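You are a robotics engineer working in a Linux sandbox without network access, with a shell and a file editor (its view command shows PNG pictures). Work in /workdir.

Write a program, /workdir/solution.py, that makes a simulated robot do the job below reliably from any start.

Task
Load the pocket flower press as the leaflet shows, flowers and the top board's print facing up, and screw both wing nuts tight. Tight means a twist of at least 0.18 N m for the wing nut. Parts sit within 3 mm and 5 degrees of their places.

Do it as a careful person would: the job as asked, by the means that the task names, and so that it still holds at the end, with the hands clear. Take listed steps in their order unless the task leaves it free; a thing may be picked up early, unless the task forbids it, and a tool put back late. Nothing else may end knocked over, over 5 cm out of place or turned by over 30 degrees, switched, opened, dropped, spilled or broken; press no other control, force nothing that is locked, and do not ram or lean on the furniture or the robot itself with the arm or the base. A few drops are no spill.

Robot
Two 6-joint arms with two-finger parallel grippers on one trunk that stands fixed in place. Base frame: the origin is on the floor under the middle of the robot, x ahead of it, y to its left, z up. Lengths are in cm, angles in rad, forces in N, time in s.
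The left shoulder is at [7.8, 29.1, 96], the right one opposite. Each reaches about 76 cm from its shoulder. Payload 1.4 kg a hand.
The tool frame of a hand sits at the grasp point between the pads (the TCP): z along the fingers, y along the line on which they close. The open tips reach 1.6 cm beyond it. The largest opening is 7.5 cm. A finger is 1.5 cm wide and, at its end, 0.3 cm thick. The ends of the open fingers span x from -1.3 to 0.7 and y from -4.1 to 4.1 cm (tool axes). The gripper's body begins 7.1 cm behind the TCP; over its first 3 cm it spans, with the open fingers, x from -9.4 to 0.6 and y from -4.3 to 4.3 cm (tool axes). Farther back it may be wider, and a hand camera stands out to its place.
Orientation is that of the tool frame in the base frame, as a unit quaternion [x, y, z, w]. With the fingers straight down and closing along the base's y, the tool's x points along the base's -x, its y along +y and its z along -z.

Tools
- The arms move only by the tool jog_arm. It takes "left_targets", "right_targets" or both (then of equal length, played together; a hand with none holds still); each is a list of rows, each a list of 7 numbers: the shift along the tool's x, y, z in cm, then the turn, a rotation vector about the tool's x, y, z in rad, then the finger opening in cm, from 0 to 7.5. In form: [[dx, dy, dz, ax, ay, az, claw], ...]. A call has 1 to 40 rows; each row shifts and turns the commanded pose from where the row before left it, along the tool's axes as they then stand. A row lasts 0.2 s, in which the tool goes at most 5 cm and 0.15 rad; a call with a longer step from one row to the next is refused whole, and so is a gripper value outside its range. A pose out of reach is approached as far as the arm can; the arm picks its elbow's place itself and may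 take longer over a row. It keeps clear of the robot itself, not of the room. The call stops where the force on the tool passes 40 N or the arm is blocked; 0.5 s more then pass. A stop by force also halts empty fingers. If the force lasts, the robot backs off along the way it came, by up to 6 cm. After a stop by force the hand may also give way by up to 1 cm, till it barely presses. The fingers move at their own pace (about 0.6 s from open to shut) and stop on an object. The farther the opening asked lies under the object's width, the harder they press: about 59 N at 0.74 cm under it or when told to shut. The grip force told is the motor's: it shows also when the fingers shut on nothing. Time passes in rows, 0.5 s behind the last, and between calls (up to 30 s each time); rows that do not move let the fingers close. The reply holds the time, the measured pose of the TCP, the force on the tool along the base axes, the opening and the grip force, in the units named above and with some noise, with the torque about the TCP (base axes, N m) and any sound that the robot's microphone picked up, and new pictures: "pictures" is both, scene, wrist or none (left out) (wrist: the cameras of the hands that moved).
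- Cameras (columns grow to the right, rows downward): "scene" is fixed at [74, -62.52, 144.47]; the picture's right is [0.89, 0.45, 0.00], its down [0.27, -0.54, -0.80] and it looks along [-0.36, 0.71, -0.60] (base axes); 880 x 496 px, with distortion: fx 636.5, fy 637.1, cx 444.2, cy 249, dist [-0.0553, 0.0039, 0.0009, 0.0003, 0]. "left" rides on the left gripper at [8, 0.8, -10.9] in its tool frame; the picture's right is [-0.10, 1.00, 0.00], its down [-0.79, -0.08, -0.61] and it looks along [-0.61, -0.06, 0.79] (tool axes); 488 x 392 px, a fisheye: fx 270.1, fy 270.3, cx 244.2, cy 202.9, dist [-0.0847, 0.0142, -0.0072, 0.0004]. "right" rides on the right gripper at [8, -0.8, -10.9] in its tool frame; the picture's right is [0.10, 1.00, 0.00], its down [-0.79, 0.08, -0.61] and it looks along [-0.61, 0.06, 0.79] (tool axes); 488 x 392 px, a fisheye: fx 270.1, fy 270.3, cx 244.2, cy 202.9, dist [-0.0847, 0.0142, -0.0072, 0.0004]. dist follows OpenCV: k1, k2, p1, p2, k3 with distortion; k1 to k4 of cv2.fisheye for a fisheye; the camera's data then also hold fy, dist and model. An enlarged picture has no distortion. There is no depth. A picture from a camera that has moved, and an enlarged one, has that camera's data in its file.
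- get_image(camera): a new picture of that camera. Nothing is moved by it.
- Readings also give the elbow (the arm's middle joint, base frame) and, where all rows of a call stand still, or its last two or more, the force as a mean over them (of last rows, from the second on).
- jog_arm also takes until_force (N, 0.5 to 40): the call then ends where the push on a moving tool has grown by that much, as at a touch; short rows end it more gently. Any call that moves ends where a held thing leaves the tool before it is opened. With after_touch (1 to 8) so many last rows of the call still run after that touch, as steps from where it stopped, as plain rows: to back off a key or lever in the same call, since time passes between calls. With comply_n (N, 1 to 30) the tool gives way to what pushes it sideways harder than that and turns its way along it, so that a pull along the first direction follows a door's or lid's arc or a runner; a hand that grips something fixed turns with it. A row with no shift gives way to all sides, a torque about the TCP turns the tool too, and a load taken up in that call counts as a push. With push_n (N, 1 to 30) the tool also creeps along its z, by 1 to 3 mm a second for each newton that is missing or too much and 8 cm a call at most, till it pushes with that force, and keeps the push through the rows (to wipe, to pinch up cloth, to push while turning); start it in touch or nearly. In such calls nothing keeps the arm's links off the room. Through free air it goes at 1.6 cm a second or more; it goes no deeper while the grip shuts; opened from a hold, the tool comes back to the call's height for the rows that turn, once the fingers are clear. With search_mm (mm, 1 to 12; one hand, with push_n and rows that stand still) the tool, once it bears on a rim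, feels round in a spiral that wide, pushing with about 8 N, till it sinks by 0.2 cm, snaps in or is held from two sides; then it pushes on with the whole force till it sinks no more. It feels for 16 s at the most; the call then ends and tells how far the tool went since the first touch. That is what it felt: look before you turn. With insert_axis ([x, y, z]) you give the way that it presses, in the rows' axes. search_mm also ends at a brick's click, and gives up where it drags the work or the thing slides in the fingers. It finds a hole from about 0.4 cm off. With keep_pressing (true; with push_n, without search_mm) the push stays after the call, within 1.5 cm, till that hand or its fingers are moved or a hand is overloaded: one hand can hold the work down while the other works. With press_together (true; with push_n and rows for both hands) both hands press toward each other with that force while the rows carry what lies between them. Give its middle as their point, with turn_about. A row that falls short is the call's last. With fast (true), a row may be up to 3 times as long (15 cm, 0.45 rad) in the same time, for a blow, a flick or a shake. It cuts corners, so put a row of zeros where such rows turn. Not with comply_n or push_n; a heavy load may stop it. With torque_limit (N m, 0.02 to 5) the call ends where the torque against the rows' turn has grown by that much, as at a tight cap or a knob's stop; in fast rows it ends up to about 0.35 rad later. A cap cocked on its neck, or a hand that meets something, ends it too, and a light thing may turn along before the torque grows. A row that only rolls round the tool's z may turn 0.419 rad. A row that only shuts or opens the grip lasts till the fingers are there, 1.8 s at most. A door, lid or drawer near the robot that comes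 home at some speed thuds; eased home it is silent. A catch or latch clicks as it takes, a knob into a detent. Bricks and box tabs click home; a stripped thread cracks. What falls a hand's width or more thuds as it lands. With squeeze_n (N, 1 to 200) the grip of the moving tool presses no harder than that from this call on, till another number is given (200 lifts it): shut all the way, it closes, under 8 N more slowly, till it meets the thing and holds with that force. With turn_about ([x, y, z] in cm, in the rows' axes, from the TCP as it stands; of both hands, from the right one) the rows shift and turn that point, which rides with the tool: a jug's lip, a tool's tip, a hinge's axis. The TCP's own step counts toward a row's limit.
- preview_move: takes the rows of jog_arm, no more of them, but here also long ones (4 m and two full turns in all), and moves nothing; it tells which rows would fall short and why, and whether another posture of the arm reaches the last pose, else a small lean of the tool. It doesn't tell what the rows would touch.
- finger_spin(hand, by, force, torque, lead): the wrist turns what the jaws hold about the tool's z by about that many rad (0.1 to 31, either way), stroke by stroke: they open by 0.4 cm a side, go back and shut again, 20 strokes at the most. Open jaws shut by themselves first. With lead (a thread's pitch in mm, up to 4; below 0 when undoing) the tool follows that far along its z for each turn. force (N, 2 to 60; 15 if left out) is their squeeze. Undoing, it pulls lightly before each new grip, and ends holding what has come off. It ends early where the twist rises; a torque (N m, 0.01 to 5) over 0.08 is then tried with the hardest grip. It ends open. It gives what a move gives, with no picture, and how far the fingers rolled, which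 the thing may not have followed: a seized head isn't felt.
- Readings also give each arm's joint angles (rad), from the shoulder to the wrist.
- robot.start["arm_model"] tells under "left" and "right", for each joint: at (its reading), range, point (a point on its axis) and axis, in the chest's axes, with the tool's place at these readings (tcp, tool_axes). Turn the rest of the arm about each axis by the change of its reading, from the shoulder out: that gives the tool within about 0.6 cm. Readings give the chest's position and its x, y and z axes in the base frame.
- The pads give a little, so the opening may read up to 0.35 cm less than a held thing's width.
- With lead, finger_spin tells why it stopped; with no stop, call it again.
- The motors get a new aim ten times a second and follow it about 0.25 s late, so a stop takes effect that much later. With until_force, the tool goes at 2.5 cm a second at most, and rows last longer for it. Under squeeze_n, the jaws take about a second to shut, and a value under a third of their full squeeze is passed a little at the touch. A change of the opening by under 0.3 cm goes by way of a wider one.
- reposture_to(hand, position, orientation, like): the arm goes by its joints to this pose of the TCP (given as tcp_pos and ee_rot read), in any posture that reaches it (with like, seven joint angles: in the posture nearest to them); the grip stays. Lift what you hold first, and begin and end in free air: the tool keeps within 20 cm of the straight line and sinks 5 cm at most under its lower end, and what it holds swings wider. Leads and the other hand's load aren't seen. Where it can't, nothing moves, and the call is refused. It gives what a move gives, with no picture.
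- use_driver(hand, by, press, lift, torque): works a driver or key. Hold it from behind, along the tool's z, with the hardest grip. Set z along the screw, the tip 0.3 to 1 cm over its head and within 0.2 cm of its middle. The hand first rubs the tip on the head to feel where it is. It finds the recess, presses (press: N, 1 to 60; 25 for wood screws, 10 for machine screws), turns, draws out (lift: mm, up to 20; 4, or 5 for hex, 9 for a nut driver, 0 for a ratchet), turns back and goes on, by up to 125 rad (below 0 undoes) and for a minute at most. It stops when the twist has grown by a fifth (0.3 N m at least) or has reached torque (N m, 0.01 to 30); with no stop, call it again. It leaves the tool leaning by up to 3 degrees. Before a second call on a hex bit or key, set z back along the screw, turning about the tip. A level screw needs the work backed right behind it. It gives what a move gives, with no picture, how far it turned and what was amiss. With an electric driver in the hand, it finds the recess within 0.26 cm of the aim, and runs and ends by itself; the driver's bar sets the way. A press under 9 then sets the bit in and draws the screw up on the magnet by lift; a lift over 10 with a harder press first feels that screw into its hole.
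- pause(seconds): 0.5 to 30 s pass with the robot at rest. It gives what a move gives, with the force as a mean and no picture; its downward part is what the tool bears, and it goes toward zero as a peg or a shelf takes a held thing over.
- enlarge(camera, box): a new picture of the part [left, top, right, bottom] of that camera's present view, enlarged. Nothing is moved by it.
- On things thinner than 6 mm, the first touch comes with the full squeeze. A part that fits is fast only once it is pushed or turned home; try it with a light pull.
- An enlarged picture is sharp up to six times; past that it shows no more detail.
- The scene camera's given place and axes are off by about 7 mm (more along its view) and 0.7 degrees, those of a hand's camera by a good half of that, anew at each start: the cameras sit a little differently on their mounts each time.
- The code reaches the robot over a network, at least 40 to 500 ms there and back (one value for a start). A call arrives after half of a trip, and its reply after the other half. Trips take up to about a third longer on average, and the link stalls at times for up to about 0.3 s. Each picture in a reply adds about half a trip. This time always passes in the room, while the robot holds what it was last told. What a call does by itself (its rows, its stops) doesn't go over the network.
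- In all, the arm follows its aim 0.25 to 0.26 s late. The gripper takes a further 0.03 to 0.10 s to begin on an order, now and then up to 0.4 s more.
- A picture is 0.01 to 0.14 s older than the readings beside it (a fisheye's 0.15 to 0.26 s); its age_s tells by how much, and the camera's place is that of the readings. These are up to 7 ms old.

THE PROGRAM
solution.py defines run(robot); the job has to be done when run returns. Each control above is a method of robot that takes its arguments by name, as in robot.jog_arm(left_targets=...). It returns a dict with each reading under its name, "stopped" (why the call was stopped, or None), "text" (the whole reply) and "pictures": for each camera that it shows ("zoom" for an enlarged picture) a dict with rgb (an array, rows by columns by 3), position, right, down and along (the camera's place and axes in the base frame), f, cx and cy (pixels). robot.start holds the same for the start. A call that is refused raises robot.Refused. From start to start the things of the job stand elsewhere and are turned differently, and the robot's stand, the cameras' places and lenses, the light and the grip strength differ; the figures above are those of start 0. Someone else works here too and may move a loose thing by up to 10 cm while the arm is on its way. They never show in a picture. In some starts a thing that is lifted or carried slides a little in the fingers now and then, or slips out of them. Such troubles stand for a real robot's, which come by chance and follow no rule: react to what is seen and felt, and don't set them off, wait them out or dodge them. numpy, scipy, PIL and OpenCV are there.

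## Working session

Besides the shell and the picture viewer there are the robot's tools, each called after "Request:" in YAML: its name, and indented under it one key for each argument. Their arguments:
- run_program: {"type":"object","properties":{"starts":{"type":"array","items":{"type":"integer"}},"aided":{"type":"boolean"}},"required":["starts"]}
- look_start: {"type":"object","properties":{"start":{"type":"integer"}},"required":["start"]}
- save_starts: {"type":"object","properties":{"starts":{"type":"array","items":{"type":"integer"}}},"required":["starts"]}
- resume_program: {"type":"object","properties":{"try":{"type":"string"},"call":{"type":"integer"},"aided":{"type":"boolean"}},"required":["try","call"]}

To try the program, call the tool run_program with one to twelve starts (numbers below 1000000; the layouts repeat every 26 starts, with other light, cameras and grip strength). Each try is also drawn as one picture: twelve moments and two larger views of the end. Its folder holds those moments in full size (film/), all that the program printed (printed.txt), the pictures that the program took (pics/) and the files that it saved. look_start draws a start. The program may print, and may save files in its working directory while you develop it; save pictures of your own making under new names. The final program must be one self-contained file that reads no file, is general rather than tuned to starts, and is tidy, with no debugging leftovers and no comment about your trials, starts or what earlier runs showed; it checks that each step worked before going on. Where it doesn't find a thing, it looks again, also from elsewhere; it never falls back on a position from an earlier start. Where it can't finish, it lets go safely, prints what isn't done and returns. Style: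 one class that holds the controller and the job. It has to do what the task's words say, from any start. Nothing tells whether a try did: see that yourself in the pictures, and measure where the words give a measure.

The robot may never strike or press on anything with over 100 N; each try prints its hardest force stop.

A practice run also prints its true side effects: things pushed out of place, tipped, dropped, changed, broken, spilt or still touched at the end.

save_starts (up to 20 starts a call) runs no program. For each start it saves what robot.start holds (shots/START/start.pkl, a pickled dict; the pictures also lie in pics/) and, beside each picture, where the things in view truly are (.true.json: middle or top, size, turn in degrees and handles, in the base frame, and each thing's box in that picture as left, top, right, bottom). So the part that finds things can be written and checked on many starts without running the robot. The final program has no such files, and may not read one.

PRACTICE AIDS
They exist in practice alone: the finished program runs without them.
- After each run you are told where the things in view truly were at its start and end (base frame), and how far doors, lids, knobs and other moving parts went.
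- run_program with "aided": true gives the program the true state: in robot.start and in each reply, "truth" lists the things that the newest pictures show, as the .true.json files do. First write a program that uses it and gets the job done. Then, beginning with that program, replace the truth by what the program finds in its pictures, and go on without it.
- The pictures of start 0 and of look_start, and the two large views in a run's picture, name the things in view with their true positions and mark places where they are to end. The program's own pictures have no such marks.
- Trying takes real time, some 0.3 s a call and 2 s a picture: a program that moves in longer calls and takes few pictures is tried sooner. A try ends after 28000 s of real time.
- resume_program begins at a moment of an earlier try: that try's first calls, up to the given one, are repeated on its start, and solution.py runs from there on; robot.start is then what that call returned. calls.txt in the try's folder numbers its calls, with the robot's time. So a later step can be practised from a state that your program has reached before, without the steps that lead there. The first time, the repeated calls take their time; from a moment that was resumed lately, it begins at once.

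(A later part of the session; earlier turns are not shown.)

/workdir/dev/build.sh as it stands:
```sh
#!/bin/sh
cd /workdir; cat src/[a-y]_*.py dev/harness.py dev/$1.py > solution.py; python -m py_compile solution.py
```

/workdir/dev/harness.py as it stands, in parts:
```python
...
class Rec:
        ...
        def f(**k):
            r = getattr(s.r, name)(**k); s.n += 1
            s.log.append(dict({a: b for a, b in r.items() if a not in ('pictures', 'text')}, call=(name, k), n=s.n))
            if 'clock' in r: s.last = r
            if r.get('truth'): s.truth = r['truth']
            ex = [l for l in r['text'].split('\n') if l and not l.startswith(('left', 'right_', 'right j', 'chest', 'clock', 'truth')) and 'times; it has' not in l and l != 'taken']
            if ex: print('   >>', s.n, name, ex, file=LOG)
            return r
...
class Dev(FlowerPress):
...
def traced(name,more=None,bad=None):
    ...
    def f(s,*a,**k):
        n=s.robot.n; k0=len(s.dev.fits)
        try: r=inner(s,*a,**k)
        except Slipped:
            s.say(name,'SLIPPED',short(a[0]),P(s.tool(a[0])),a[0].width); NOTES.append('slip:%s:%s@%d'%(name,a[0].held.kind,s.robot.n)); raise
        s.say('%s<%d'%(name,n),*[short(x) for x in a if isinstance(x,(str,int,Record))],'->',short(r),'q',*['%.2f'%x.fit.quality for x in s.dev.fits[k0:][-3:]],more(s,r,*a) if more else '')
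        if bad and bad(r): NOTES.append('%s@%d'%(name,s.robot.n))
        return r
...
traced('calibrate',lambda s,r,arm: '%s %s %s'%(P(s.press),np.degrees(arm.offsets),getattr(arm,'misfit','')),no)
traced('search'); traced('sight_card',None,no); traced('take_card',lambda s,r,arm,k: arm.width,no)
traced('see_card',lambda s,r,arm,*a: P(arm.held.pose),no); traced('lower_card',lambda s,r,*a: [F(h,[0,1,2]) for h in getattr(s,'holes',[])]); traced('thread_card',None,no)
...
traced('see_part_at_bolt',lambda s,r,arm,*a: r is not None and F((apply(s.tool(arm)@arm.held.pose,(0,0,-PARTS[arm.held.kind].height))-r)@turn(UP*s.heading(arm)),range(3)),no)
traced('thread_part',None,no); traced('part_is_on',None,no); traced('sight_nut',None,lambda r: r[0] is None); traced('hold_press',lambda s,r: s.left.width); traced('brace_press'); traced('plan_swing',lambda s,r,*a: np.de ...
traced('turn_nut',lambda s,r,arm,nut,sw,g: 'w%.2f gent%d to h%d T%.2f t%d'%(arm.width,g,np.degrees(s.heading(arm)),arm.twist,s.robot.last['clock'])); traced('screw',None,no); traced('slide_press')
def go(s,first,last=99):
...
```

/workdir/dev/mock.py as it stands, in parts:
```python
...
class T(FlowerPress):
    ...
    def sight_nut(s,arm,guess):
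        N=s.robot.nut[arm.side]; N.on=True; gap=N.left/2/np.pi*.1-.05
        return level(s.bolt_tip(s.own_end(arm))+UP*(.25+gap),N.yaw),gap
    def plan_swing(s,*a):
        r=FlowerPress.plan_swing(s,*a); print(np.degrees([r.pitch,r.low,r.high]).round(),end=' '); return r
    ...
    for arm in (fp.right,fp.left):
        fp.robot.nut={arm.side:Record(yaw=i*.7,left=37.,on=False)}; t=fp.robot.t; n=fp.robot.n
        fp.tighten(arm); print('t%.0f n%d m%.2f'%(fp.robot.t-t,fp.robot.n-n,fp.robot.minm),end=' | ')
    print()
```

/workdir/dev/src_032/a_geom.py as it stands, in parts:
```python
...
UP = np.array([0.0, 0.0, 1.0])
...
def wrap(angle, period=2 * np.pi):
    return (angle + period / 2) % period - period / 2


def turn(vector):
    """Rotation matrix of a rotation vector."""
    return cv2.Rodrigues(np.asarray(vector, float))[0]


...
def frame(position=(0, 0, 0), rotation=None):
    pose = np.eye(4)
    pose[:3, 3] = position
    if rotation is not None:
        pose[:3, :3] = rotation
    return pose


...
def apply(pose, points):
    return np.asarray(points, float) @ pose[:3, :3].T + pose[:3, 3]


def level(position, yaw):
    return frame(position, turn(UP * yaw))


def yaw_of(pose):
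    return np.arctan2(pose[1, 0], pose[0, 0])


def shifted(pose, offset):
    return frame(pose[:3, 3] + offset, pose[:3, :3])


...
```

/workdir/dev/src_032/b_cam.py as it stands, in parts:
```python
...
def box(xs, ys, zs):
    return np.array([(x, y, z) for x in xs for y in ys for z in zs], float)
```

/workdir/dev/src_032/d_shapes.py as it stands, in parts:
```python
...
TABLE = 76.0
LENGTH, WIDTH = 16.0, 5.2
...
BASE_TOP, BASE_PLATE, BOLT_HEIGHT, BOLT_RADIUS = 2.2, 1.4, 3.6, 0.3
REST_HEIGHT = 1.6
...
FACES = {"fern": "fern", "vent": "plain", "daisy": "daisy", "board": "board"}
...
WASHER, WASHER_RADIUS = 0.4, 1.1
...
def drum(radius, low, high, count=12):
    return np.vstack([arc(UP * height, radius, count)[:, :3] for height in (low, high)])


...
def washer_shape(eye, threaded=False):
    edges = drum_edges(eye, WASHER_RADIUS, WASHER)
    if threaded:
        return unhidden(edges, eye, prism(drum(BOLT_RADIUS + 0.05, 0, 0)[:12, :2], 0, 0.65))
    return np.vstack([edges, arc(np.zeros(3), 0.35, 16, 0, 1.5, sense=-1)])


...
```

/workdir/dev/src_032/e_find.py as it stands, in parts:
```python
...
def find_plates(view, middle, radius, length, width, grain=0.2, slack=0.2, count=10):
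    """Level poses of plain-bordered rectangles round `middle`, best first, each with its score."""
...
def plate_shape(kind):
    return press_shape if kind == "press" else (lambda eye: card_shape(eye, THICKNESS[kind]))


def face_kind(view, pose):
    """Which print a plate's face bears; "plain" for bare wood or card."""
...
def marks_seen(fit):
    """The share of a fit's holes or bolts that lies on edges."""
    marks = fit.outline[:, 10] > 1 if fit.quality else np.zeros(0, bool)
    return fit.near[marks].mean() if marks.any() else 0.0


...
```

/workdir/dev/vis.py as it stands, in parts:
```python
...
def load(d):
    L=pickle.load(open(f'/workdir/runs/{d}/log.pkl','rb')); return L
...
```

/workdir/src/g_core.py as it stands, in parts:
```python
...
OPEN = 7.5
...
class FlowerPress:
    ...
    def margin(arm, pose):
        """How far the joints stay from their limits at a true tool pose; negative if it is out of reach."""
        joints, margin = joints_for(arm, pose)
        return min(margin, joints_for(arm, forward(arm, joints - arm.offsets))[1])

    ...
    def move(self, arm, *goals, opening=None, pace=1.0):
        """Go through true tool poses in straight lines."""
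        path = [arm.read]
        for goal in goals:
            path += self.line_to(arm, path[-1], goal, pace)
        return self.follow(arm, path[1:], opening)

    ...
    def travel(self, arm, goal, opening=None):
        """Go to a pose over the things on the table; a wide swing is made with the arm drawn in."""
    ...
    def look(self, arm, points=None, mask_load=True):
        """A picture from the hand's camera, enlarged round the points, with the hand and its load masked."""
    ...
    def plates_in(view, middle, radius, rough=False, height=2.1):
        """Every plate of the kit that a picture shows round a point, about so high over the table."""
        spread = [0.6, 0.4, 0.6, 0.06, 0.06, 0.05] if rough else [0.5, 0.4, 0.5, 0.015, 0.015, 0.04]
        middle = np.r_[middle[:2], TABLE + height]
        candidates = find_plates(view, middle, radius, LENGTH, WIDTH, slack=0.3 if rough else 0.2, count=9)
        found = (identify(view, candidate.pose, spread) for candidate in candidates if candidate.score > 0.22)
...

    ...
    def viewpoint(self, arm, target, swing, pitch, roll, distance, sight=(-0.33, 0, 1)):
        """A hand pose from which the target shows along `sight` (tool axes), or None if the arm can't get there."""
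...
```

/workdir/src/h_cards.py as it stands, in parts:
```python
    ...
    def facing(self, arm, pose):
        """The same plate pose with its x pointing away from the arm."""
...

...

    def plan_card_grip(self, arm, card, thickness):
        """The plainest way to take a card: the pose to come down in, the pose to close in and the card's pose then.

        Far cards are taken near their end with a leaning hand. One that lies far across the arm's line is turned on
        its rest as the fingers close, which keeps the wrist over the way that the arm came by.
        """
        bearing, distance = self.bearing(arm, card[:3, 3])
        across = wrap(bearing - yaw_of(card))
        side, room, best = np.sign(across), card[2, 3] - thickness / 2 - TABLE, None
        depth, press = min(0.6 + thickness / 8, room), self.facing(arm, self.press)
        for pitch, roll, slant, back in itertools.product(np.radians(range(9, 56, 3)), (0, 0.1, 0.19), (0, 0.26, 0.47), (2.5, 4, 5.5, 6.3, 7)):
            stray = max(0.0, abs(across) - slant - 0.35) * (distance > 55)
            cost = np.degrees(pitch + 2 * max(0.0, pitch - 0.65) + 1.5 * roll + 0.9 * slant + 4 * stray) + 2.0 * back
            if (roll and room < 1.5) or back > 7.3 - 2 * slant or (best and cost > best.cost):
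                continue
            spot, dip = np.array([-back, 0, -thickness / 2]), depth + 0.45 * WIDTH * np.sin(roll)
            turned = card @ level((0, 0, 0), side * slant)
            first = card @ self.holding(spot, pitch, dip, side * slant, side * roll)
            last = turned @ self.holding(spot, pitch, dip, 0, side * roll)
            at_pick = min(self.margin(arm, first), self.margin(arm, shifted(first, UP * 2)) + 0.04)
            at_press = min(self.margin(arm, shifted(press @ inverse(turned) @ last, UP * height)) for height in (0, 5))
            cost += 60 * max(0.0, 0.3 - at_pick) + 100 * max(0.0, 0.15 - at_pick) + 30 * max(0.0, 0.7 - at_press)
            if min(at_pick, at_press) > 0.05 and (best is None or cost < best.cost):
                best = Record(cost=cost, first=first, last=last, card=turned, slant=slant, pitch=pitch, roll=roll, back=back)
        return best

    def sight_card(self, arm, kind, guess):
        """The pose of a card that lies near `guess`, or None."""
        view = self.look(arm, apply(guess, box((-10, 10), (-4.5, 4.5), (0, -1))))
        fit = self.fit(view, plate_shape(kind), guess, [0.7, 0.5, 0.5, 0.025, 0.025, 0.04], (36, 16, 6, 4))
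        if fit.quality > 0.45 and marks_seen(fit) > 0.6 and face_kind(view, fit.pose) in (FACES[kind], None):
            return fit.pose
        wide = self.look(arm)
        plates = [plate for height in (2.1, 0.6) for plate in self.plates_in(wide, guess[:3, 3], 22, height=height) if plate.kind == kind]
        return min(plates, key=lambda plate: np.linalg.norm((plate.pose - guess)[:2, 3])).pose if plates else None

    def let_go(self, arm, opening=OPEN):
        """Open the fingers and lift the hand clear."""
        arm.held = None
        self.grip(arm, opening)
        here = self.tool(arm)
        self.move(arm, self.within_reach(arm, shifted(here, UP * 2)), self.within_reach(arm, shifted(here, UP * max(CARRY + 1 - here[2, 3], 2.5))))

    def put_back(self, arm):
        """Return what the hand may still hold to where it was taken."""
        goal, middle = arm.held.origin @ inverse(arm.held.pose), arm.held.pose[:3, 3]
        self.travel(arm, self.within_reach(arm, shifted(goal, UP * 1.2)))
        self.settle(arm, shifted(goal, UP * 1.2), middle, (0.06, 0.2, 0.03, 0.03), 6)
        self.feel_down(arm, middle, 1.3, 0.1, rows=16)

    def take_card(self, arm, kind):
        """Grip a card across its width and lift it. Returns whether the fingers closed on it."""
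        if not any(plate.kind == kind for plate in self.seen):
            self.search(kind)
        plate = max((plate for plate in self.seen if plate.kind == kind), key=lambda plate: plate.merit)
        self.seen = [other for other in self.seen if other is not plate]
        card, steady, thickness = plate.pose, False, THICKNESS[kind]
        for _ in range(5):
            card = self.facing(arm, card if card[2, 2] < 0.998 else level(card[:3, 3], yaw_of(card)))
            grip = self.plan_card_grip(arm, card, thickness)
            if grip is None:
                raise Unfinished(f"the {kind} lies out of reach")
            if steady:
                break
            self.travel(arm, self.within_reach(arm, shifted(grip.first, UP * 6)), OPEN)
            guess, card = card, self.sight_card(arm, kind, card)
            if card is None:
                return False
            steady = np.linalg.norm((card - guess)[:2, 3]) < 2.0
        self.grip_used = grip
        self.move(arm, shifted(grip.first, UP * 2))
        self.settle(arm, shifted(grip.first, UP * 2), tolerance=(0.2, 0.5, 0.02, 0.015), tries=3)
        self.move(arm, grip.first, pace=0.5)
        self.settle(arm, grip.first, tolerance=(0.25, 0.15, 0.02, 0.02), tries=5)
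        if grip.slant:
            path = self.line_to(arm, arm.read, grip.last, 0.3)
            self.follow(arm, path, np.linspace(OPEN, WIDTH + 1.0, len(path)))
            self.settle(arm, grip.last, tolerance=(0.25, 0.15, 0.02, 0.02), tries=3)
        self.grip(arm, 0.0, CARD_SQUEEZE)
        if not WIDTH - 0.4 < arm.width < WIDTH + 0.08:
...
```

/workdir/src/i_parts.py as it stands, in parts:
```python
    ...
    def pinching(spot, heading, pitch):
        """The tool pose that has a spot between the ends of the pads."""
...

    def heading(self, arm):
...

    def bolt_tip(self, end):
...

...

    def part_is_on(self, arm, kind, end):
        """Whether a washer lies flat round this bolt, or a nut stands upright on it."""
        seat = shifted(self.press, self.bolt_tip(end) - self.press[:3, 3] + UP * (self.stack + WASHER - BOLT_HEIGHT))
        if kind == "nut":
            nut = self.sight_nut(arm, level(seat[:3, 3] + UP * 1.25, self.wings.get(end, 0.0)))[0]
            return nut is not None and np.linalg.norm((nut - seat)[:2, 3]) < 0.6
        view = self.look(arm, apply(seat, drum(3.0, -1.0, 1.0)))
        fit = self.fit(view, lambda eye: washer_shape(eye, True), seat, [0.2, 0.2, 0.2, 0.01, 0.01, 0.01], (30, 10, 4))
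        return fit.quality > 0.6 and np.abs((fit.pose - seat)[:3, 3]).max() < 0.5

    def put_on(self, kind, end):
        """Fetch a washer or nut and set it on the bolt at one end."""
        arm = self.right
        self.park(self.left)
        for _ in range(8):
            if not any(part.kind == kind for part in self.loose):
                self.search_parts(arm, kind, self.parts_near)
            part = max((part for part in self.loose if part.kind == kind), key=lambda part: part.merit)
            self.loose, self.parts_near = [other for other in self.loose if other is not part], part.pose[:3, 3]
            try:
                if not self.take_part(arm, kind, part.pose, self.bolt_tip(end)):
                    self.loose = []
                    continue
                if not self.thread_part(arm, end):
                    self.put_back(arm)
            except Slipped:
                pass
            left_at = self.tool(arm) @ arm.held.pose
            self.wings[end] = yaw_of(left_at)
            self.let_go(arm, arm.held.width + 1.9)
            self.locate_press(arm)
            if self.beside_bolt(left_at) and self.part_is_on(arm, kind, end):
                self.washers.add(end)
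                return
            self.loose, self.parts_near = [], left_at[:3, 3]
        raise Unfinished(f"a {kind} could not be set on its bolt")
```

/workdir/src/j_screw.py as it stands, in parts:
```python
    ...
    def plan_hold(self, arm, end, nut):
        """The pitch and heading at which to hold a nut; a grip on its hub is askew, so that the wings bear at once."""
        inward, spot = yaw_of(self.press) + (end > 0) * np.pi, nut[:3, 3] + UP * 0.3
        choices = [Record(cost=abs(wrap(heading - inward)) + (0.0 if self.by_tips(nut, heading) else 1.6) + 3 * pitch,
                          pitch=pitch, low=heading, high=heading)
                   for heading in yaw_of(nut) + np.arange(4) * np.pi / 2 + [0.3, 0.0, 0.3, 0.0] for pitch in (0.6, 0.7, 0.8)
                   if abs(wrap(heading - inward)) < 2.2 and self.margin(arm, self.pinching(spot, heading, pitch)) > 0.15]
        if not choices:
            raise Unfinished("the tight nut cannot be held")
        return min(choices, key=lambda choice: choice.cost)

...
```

```bash
cd /workdir; python - <<'E'
def sub(path, old, new, count=1):
    s=open(path).read(); assert s.count(old)>=1, (path, old); open(path,'w').write(s.replace(old,new,count))
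i='src/i_parts.py'; h='src/h_cards.py'
s=open(h).read()
a=s.index('    def sight_card('); b=s.index('    def let_go(')
s=s[:a]+'''    def sight_card(self, arm, kind, guess):
        """The pose of a card that lies near `guess`, level or aslant, or None; and whether it showed closely."""
        def merit(fit):
            return fit.quality + marks_seen(fit)

        view = self.look(arm, apply(guess, box((-10, 10), (-4.5, 4.5), (0, -1))))
        fit = self.fit(view, plate_shape(kind), guess, [0.7, 0.5, 0.5, 0.025, 0.025, 0.04], (36, 16, 6, 4))
        if merit(fit) < 1.5:
            plates = find_plates(view, np.r_[guess[:2, 3], TABLE + 1.6], 13, LENGTH, WIDTH, 0.15, 0.45, 2)
            aslant = [self.fit(view, plate_shape(kind), start @ frame(rotation=turn(np.array([roll, 0, 0]))),
                               [1.0, 0.6, 1.0, 0.15, 0.08, 0.06], (30, 14, 6, 4))
                      for start in [plate.pose for plate in plates] + [guess] for roll in (-0.3, 0, 0.3)]
            fit = max([fit] + [other for other in aslant if merit(other) > merit(fit) + 0.2], key=merit)
        if fit.quality > 0.45 and marks_seen(fit) > 0.6 and face_kind(view, fit.pose) in (FACES[kind], None):
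            return fit.pose, True
        wide = self.look(arm)
        poses = [plate.pose for height in (2.1, 0.6) for plate in self.plates_in(wide, guess[:3, 3], 22, height=height) if plate.kind == kind]
        return min(poses, key=lambda pose: np.linalg.norm((pose - guess)[:2, 3]), default=None), False

    @staticmethod
    def resting(card, thickness):
        """A measured pose put right by what the card can lie on, and whether the card is off its rest."""
        if card[2, 2] < 0.998:
            return shifted(card, UP * max(0.0, TABLE + thickness - card[2, 3])), True
        on_table = card[2, 3] - thickness < TABLE + REST_HEIGHT / 2
        return level(np.r_[card[:2, 3], TABLE + thickness if on_table else card[2, 3]], yaw_of(card)), on_table

'''+s[b:]
open(h,'w').write(s)
sub(h,'def plan_card_grip(self, arm, card, thickness):','def plan_card_grip(self, arm, card, thickness, fallen):')
sub(h,'''        side, room, best = np.sign(across), card[2, 3] - thickness / 2 - TABLE, None
        depth, press = min(0.6 + thickness / 8, room), self.facing(arm, self.press)
''','''        side, press, best = np.sign(across), self.facing(arm, self.press), None
        depth = 0.15 + thickness / 2 if fallen else 0.6 + thickness / 8
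''')
sub(h,'if (roll and room < 1.5) or','if (roll and fallen) or')
sub(h,'''            card = self.facing(arm, card if card[2, 2] < 0.998 else level(card[:3, 3], yaw_of(card)))
            grip = self.plan_card_grip(arm, card, thickness)
''','''            card, fallen = self.resting(self.facing(arm, card), thickness)
            grip = self.plan_card_grip(arm, card, thickness, fallen)
''')
sub(h,'''            guess, card = card, self.sight_card(arm, kind, card)
            if card is None:
                return False
            steady = np.linalg.norm((card - guess)[:2, 3]) < 2.0
''','''            guess, (card, closely) = card, self.sight_card(arm, kind, card)
            if card is None:
                return False
            steady = closely and np.linalg.norm((card - guess)[:2, 3]) < 2.0
''')
sub(h,'''        self.move(arm, shifted(grip.first, UP * 2))
        self.settle''','''        self.move(arm, shifted(grip.first, UP * 2), opening=WIDTH + 1.5 if fallen and not grip.slant else OPEN)
        self.settle''')
s=open(i).read()
a=s.index('    def part_is_on('); b=s.index('    def put_on(')
s=s[:a]+'''    def part_is_on(self, arm, kind, end):
        """Whether a washer lies flat round this bolt, or a nut stands upright on it."""
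        seat = shifted(self.press, self.bolt_tip(end) - self.press[:3, 3] + UP * (self.stack + WASHER - BOLT_HEIGHT))
        for swing in (None, 0.5, -0.5):
            pose = swing and self.viewpoint(arm, seat[:3, 3], swing, 0.3, 0, 20)
            if pose is not None:
                self.travel(arm, pose)
            if kind == "nut":
                nut = self.sight_nut(arm, level(seat[:3, 3] + UP * 1.25, self.wings.get(end, 0.0)))[0]
                if nut is not None and np.linalg.norm((nut - seat)[:2, 3]) < 0.7:
                    return True
            else:
                view = self.look(arm, apply(seat, drum(3.0, -1.0, 1.0)))
                fit = self.fit(view, lambda eye: washer_shape(eye, True), seat, [0.2, 0.2, 0.2, 0.01, 0.01, 0.01], (30, 10, 4))
                if fit.quality > 0.6 and np.abs((fit.pose - seat)[:3, 3]).max() < 0.5:
                    return True
        return False

'''+s[b:]
open(i,'w').write(s)
H='dev/harness.py'
sub(H,"traced('sight_card',None,no)","traced('sight_card',None,lambda r: not r[1])")
sub(H,"traced('brace_press')","traced('hold_nut',lambda s,r: '%s h%d'%(s.right.width,np.degrees(s.heading(s.right)))); traced('put_back'); traced('plan_hold',lambda s,r,*a: np.degrees([r.pitch,r.low]))")
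sub(H,"lambda s,r,arm,nut,sw,g:","lambda s,r,arm,nut,sw,tw,g:")
E
cd dev; python - <<'E'
from vis import *
import os
for run in sorted(r for r in os.listdir('../runs') if r.startswith('032')):
    L=load(run); print(run[-2:],' '.join('%.2f(%.1f,%.0f)'%(f.fit.quality+marks_seen(f.fit),f.fit.pose[2,3],np.degrees(np.arccos(f.fit.pose[2,2]))) for f in L['fits'] if 'sight_card' in f.who))
E
sed -i 's/fp.tighten(arm)/fp.tighten(arm,.56 if arm is fp.right else .36)/; s/fp.robot.nut={arm.side:Record(yaw=i\*.7,left=37.,on=False)}/fp.robot.nut[arm.side]=Record(yaw=i*.7,left=37.,on=False)/' mock.py
sed -i 's/    def plan_swing(s,\*a):/    def plan_hold(s,arm,end,nut):\n        r=FlowerPress.plan_hold(s,arm,end,nut); print("hold p%d in%d tips%d"%(np.degrees(r.pitch),np.degrees(wrap(r.low-yaw_of(s.press)-(end>0)*np.pi)),s.by_tips(nut,r.low)),end=" "); return r\n    def plan_swing(s,*a):/' mock.py; time python mock.py 0 1 2 3 4 5 6 7 8 9 10 11
```

```text
26 1.84(78.2,0) 1.71(77.9,0) 1.69(77.9,1) 1.69(78.1,0) 1.69(78.5,1)
29 1.13(78.5,1) 1.75(78.0,0) 1.76(77.7,1) 1.74(78.0,0) 1.78(78.4,1)
30 1.85(78.2,0) 1.65(77.9,0) 1.75(77.8,1) 1.72(78.1,1) 1.67(78.4,1)
31 1.12(78.3,1) 1.77(78.1,0) 1.69(78.0,0) 1.79(78.0,1) 1.74(77.9,0) 1.67(78.6,1)
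32 1.85(78.2,0) 1.80(78.0,0) 1.89(78.0,0) 1.77(78.0,0) 1.69(78.7,1)
33 1.74(78.1,0) 1.75(78.1,0) 1.73(77.9,1) 1.63(77.8,1) 1.66(78.4,1)
34 0.94(78.3,1) 1.75(78.2,0) 1.90(77.9,1) 1.87(77.9,1) 1.83(77.9,1) 1.74(78.5,1) 0.63(78.0,0) 1.01(77.2,2) 0.80(76.9,1) 0.51(73.3,2) 0.76(76.9,1) 0.40(73.5,0) 0.61(73.2,1) 0.62(73.3,0)
35 1.77(78.1,0) 1.85(77.9,0) 1.88(77.9,1) 1.87(78.0,0) 1.75(78.6,1)
37 1.84(78.2,0) 1.70(78.1,0) 1.73(77.9,1) 1.75(77.9,1) 1.68(78.5,1)
41 1.85(78.1,0) 1.76(78.2,0) 1.80(78.0,0) 1.81(77.8,1) 1.69(78.0,0) 1.72(78.6,1)
45 1.80(78.0,0) 1.71(77.8,0) 1.72(77.9,1) 1.78(78.1,0) 1.73(78.5,1)
48 1.84(78.2,0) 1.79(77.9,0) 1.78(77.9,0) 1.82(78.1,0) 1.73(78.5,1)
0 [ 24.  -6. 102.] t244 n70 m0.10 | [ 24.  -6. 102.] hold p34 in-78 tips0 [ 30. -78.  31.] t246 n70 m0.10 | 
1 [ 21.   9. 114.] t249 n73 m0.13 | [ 21.   9. 114.] hold p34 in-54 tips0 [ 30. -90.  19.] t248 n72 m0.13 | 
2 [ 24.  -2. 106.] t246 n71 m0.29 | [ 24.  -2. 106.] hold p34 in-112 tips1 [ 30. -82.  27.] t245 n70 m0.29 | 
3 [ 21.   4. 109.] t244 n70 m0.16 | [ 21.   4. 109.] hold p34 in-76 tips1 [ 30. -88.  21.] t246 n70 m0.16 | 
4 [ 21.  -5. 104.] t244 n70 m0.26 | [ 21.  -5. 104.] hold p34 in-27 tips1 [ 30. -86.  23.] t250 n70 m0.26 | 
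5 [ 21.   1. 109.] t246 n71 m0.21 | [ 21.   1. 109.] hold p34 in-65 tips0 [ 30. -88.  21.] t245 n70 m0.21 | 
6 [ 42.   5. 104.] t248 n71 m0.15 | [ 42.   5. 104.] Traceback (most recent call last):
  File "/workdir/dev/mock.py", line 44, in <module>
    fp.tighten(arm,.56 if arm is fp.right else .36); print('t%.0f n%d m%.2f'%(fp.robot.t-t,fp.robot.n-n,fp.robot.minm),end=' | ')
    ~~~~~~~~~~^^^^^^^^^^^^^^^^^^^^^^^^^^^^^^^^^^^^^
  File "all", line 1765, in tighten
  File "all", line 1744, in hold_nut
  File "/workdir/dev/mock.py", line 31, in plan_hold
    r=FlowerPress.plan_hold(s,arm,end,nut); print("hold p%d in%d tips%d"%(np.degrees(r.pitch),np.degrees(wrap(r.low-yaw_of(s.press)-(end>0)*np.pi)),s.by_tips(nut,r.low)),end=" "); return r
  File "all", line 1733, in plan_hold
Unfinished: the tight nut cannot be held

real	0m16.156s
user	0m16.002s
sys	0m0.343s
```

```bash
cd /workdir; python - <<'E'
def sub(path, old, new, count=1):
    s=open(path).read(); assert s.count(old)>=1, (path, old); open(path,'w').write(s.replace(old,new,count))
j='src/j_screw.py'; h='src/h_cards.py'
s=open(j).read()
a=s.index('        choices = [Record('); b=s.index('        if not choices:')
s=s[:a]+'''        grips = [(np.pi / 2, 0.0), (np.pi / 2 - 0.15, 1.0), (np.pi / 2 + 0.15, 1.0), (0.3, 1.6), (0.0, 3.0), (-0.3, 4.0)]
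        headings = [(inward + wrap(yaw_of(nut) + skew + half - inward), cost) for skew, cost in grips for half in (0, np.pi)]
        choices = [Record(cost=cost + abs(heading - inward) + 3 * pitch, pitch=pitch, low=heading, high=heading)
                   for heading, cost in headings for pitch in (0.6, 0.7, 0.8, 0.9)
                   if abs(heading - inward) < 2.2 and self.margin(arm, self.pinching(spot, heading, pitch)) > 0.12]
'''+s[b:]
open(j,'w').write(s)
sub(h,'''            fit = max([fit] + [other for other in aslant if merit(other) > merit(fit) + 0.2], key=merit)
''','''            aslant = max(aslant, key=merit)
            flat = self.fit(view, plate_shape(kind), level(aslant.pose[:3, 3], yaw_of(aslant.pose)), spread, (16, 6, 4))
            fit = aslant if merit(aslant) > max(merit(fit), merit(flat)) + 0.15 else max(fit, flat, key=merit)
''')
sub(h,'''        fit = self.fit(view, plate_shape(kind), guess, [0.7, 0.5, 0.5, 0.025, 0.025, 0.04], (36, 16, 6, 4))''',
'''        spread = [0.7, 0.5, 0.5, 0.025, 0.025, 0.04]
        fit = self.fit(view, plate_shape(kind), guess, spread, (36, 16, 6, 4))''')
E
cd dev; python mock.py 6 7 8 9 10 11 12 13 14 15 16 17 18 19 20 21 22 23 24 25 2>&1 | cut -c1-150
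```

```text
6 [ 42.   5. 104.] t248 n71 m0.15 | [ 42.   5. 104.] hold p51 in-28 tips0 [ 30. -72.  37.] t249 n72 m0.09 | 
7 [ 30.  -3. 102.] t246 n71 m0.11 | [ 30.  -3. 102.] hold p34 in-89 tips1 [ 30. -82.  27.] t246 n70 m0.11 | 
8 [ 24.  -4. 105.] t246 n70 m0.20 | [ 24.  -4. 105.] hold p34 in-47 tips1 [ 30. -79.  29.] t247 n72 m0.20 | 
9 [27. -9. 99.] t244 n70 m0.16 | [27. -9. 99.] hold p34 in-76 tips0 [ 30. -81.  28.] t245 n70 m0.16 | 
10 [ 27.  -1. 107.] t249 n72 m0.24 | [ 27.  -1. 107.] hold p34 in-44 tips0 [ 30. -81.  28.] t244 n70 m0.24 | 
11 [ 21.   0. 105.] t244 n70 m0.12 | [ 21.   0. 105.] hold p34 in-111 tips1 [ 30. -90.  18.] t248 n70 m0.12 | 
12 [ 21.  -3. 106.] t249 n73 m0.23 | [ 21.  -3. 106.] hold p34 in-70 tips1 [ 30. -86.  23.] t243 n70 m0.23 | 
13 [ 21.  -2. 106.] t244 n70 m0.16 | [ 21.  -2. 106.] hold p34 in-29 tips1 [ 30. -86.  23.] t250 n70 m0.16 | 
14 [ 21.  -2. 107.] t243 n70 m0.22 | [ 21.  -2. 107.] hold p34 in-61 tips0 [ 30. -87.  22.] t245 n70 m0.22 | 
15 [ 39.   7. 106.] t246 n70 m0.19 | [ 39.   7. 106.] hold p45 in-32 tips0 [ 30. -82.  27.] t252 n70 m0.05 | 
16 [ 21.   6. 111.] t244 n70 m0.24 | [ 21.   6. 111.] hold p34 in-98 tips1 [ 30. -90.  19.] t245 n70 m0.24 | 
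17 [ 30.   1. 109.] t254 n74 m0.29 | [ 30.   1. 109.] hold p34 in-52 tips1 [ 30. -82.  27.] t247 n72 m0.29 | 
18 [ 21.  -2. 107.] t244 n70 m0.12 | [ 21.  -2. 107.] hold p34 in-10 tips1 [ 30. -88.  20.] t251 n70 m0.10 | 
19 [ 39.  10. 103.] t249 n72 m0.14 | [ 39.  10. 103.] hold p34 in-54 tips0 [ 30. -82.  27.] t250 n72 m0.14 | 
20 [ 21.  -3. 106.] t246 n71 m0.25 | [ 21.  -3. 106.] hold p34 in-107 tips1 [ 30. -87.  22.] t246 n70 m0.25 | 
21 [ 21.   1. 110.] t244 n71 m0.25 | [ 21.   1. 110.] hold p34 in-72 tips1 [ 30. -87.  22.] t243 n70 m0.25 | 
22 [ 21.  11. 113.] t245 n70 m0.11 | [ 21.  11. 113.] hold p34 in-41 tips1 [ 30. -90.  19.] t250 n70 m0.11 | 
23 [45.  7. 97.] t255 n76 m0.21 | [45.  7. 97.] hold p34 in-69 tips0 [ 30. -83.  26.] t248 n71 m0.21 | 
24 [ 21.   3. 111.] t246 n70 m0.19 | [ 21.   3. 111.] hold p34 in-25 tips0 [ 30. -90.  19.] t252 n70 m0.19 | 
25 [ 33.  -1. 101.] t245 n70 m0.10 | [ 33.  -1. 101.] hold p34 in-89 tips1 [ 30. -80.  28.] t245 n70 m0.10 | 
```

```bash
cd /workdir; sh dev/build.sh e20; python -c "import ast;ast.parse(open('solution.py').read())"; python -m pyflakes solution.py 2>/dev/null | head
```

```text
(no output)
```

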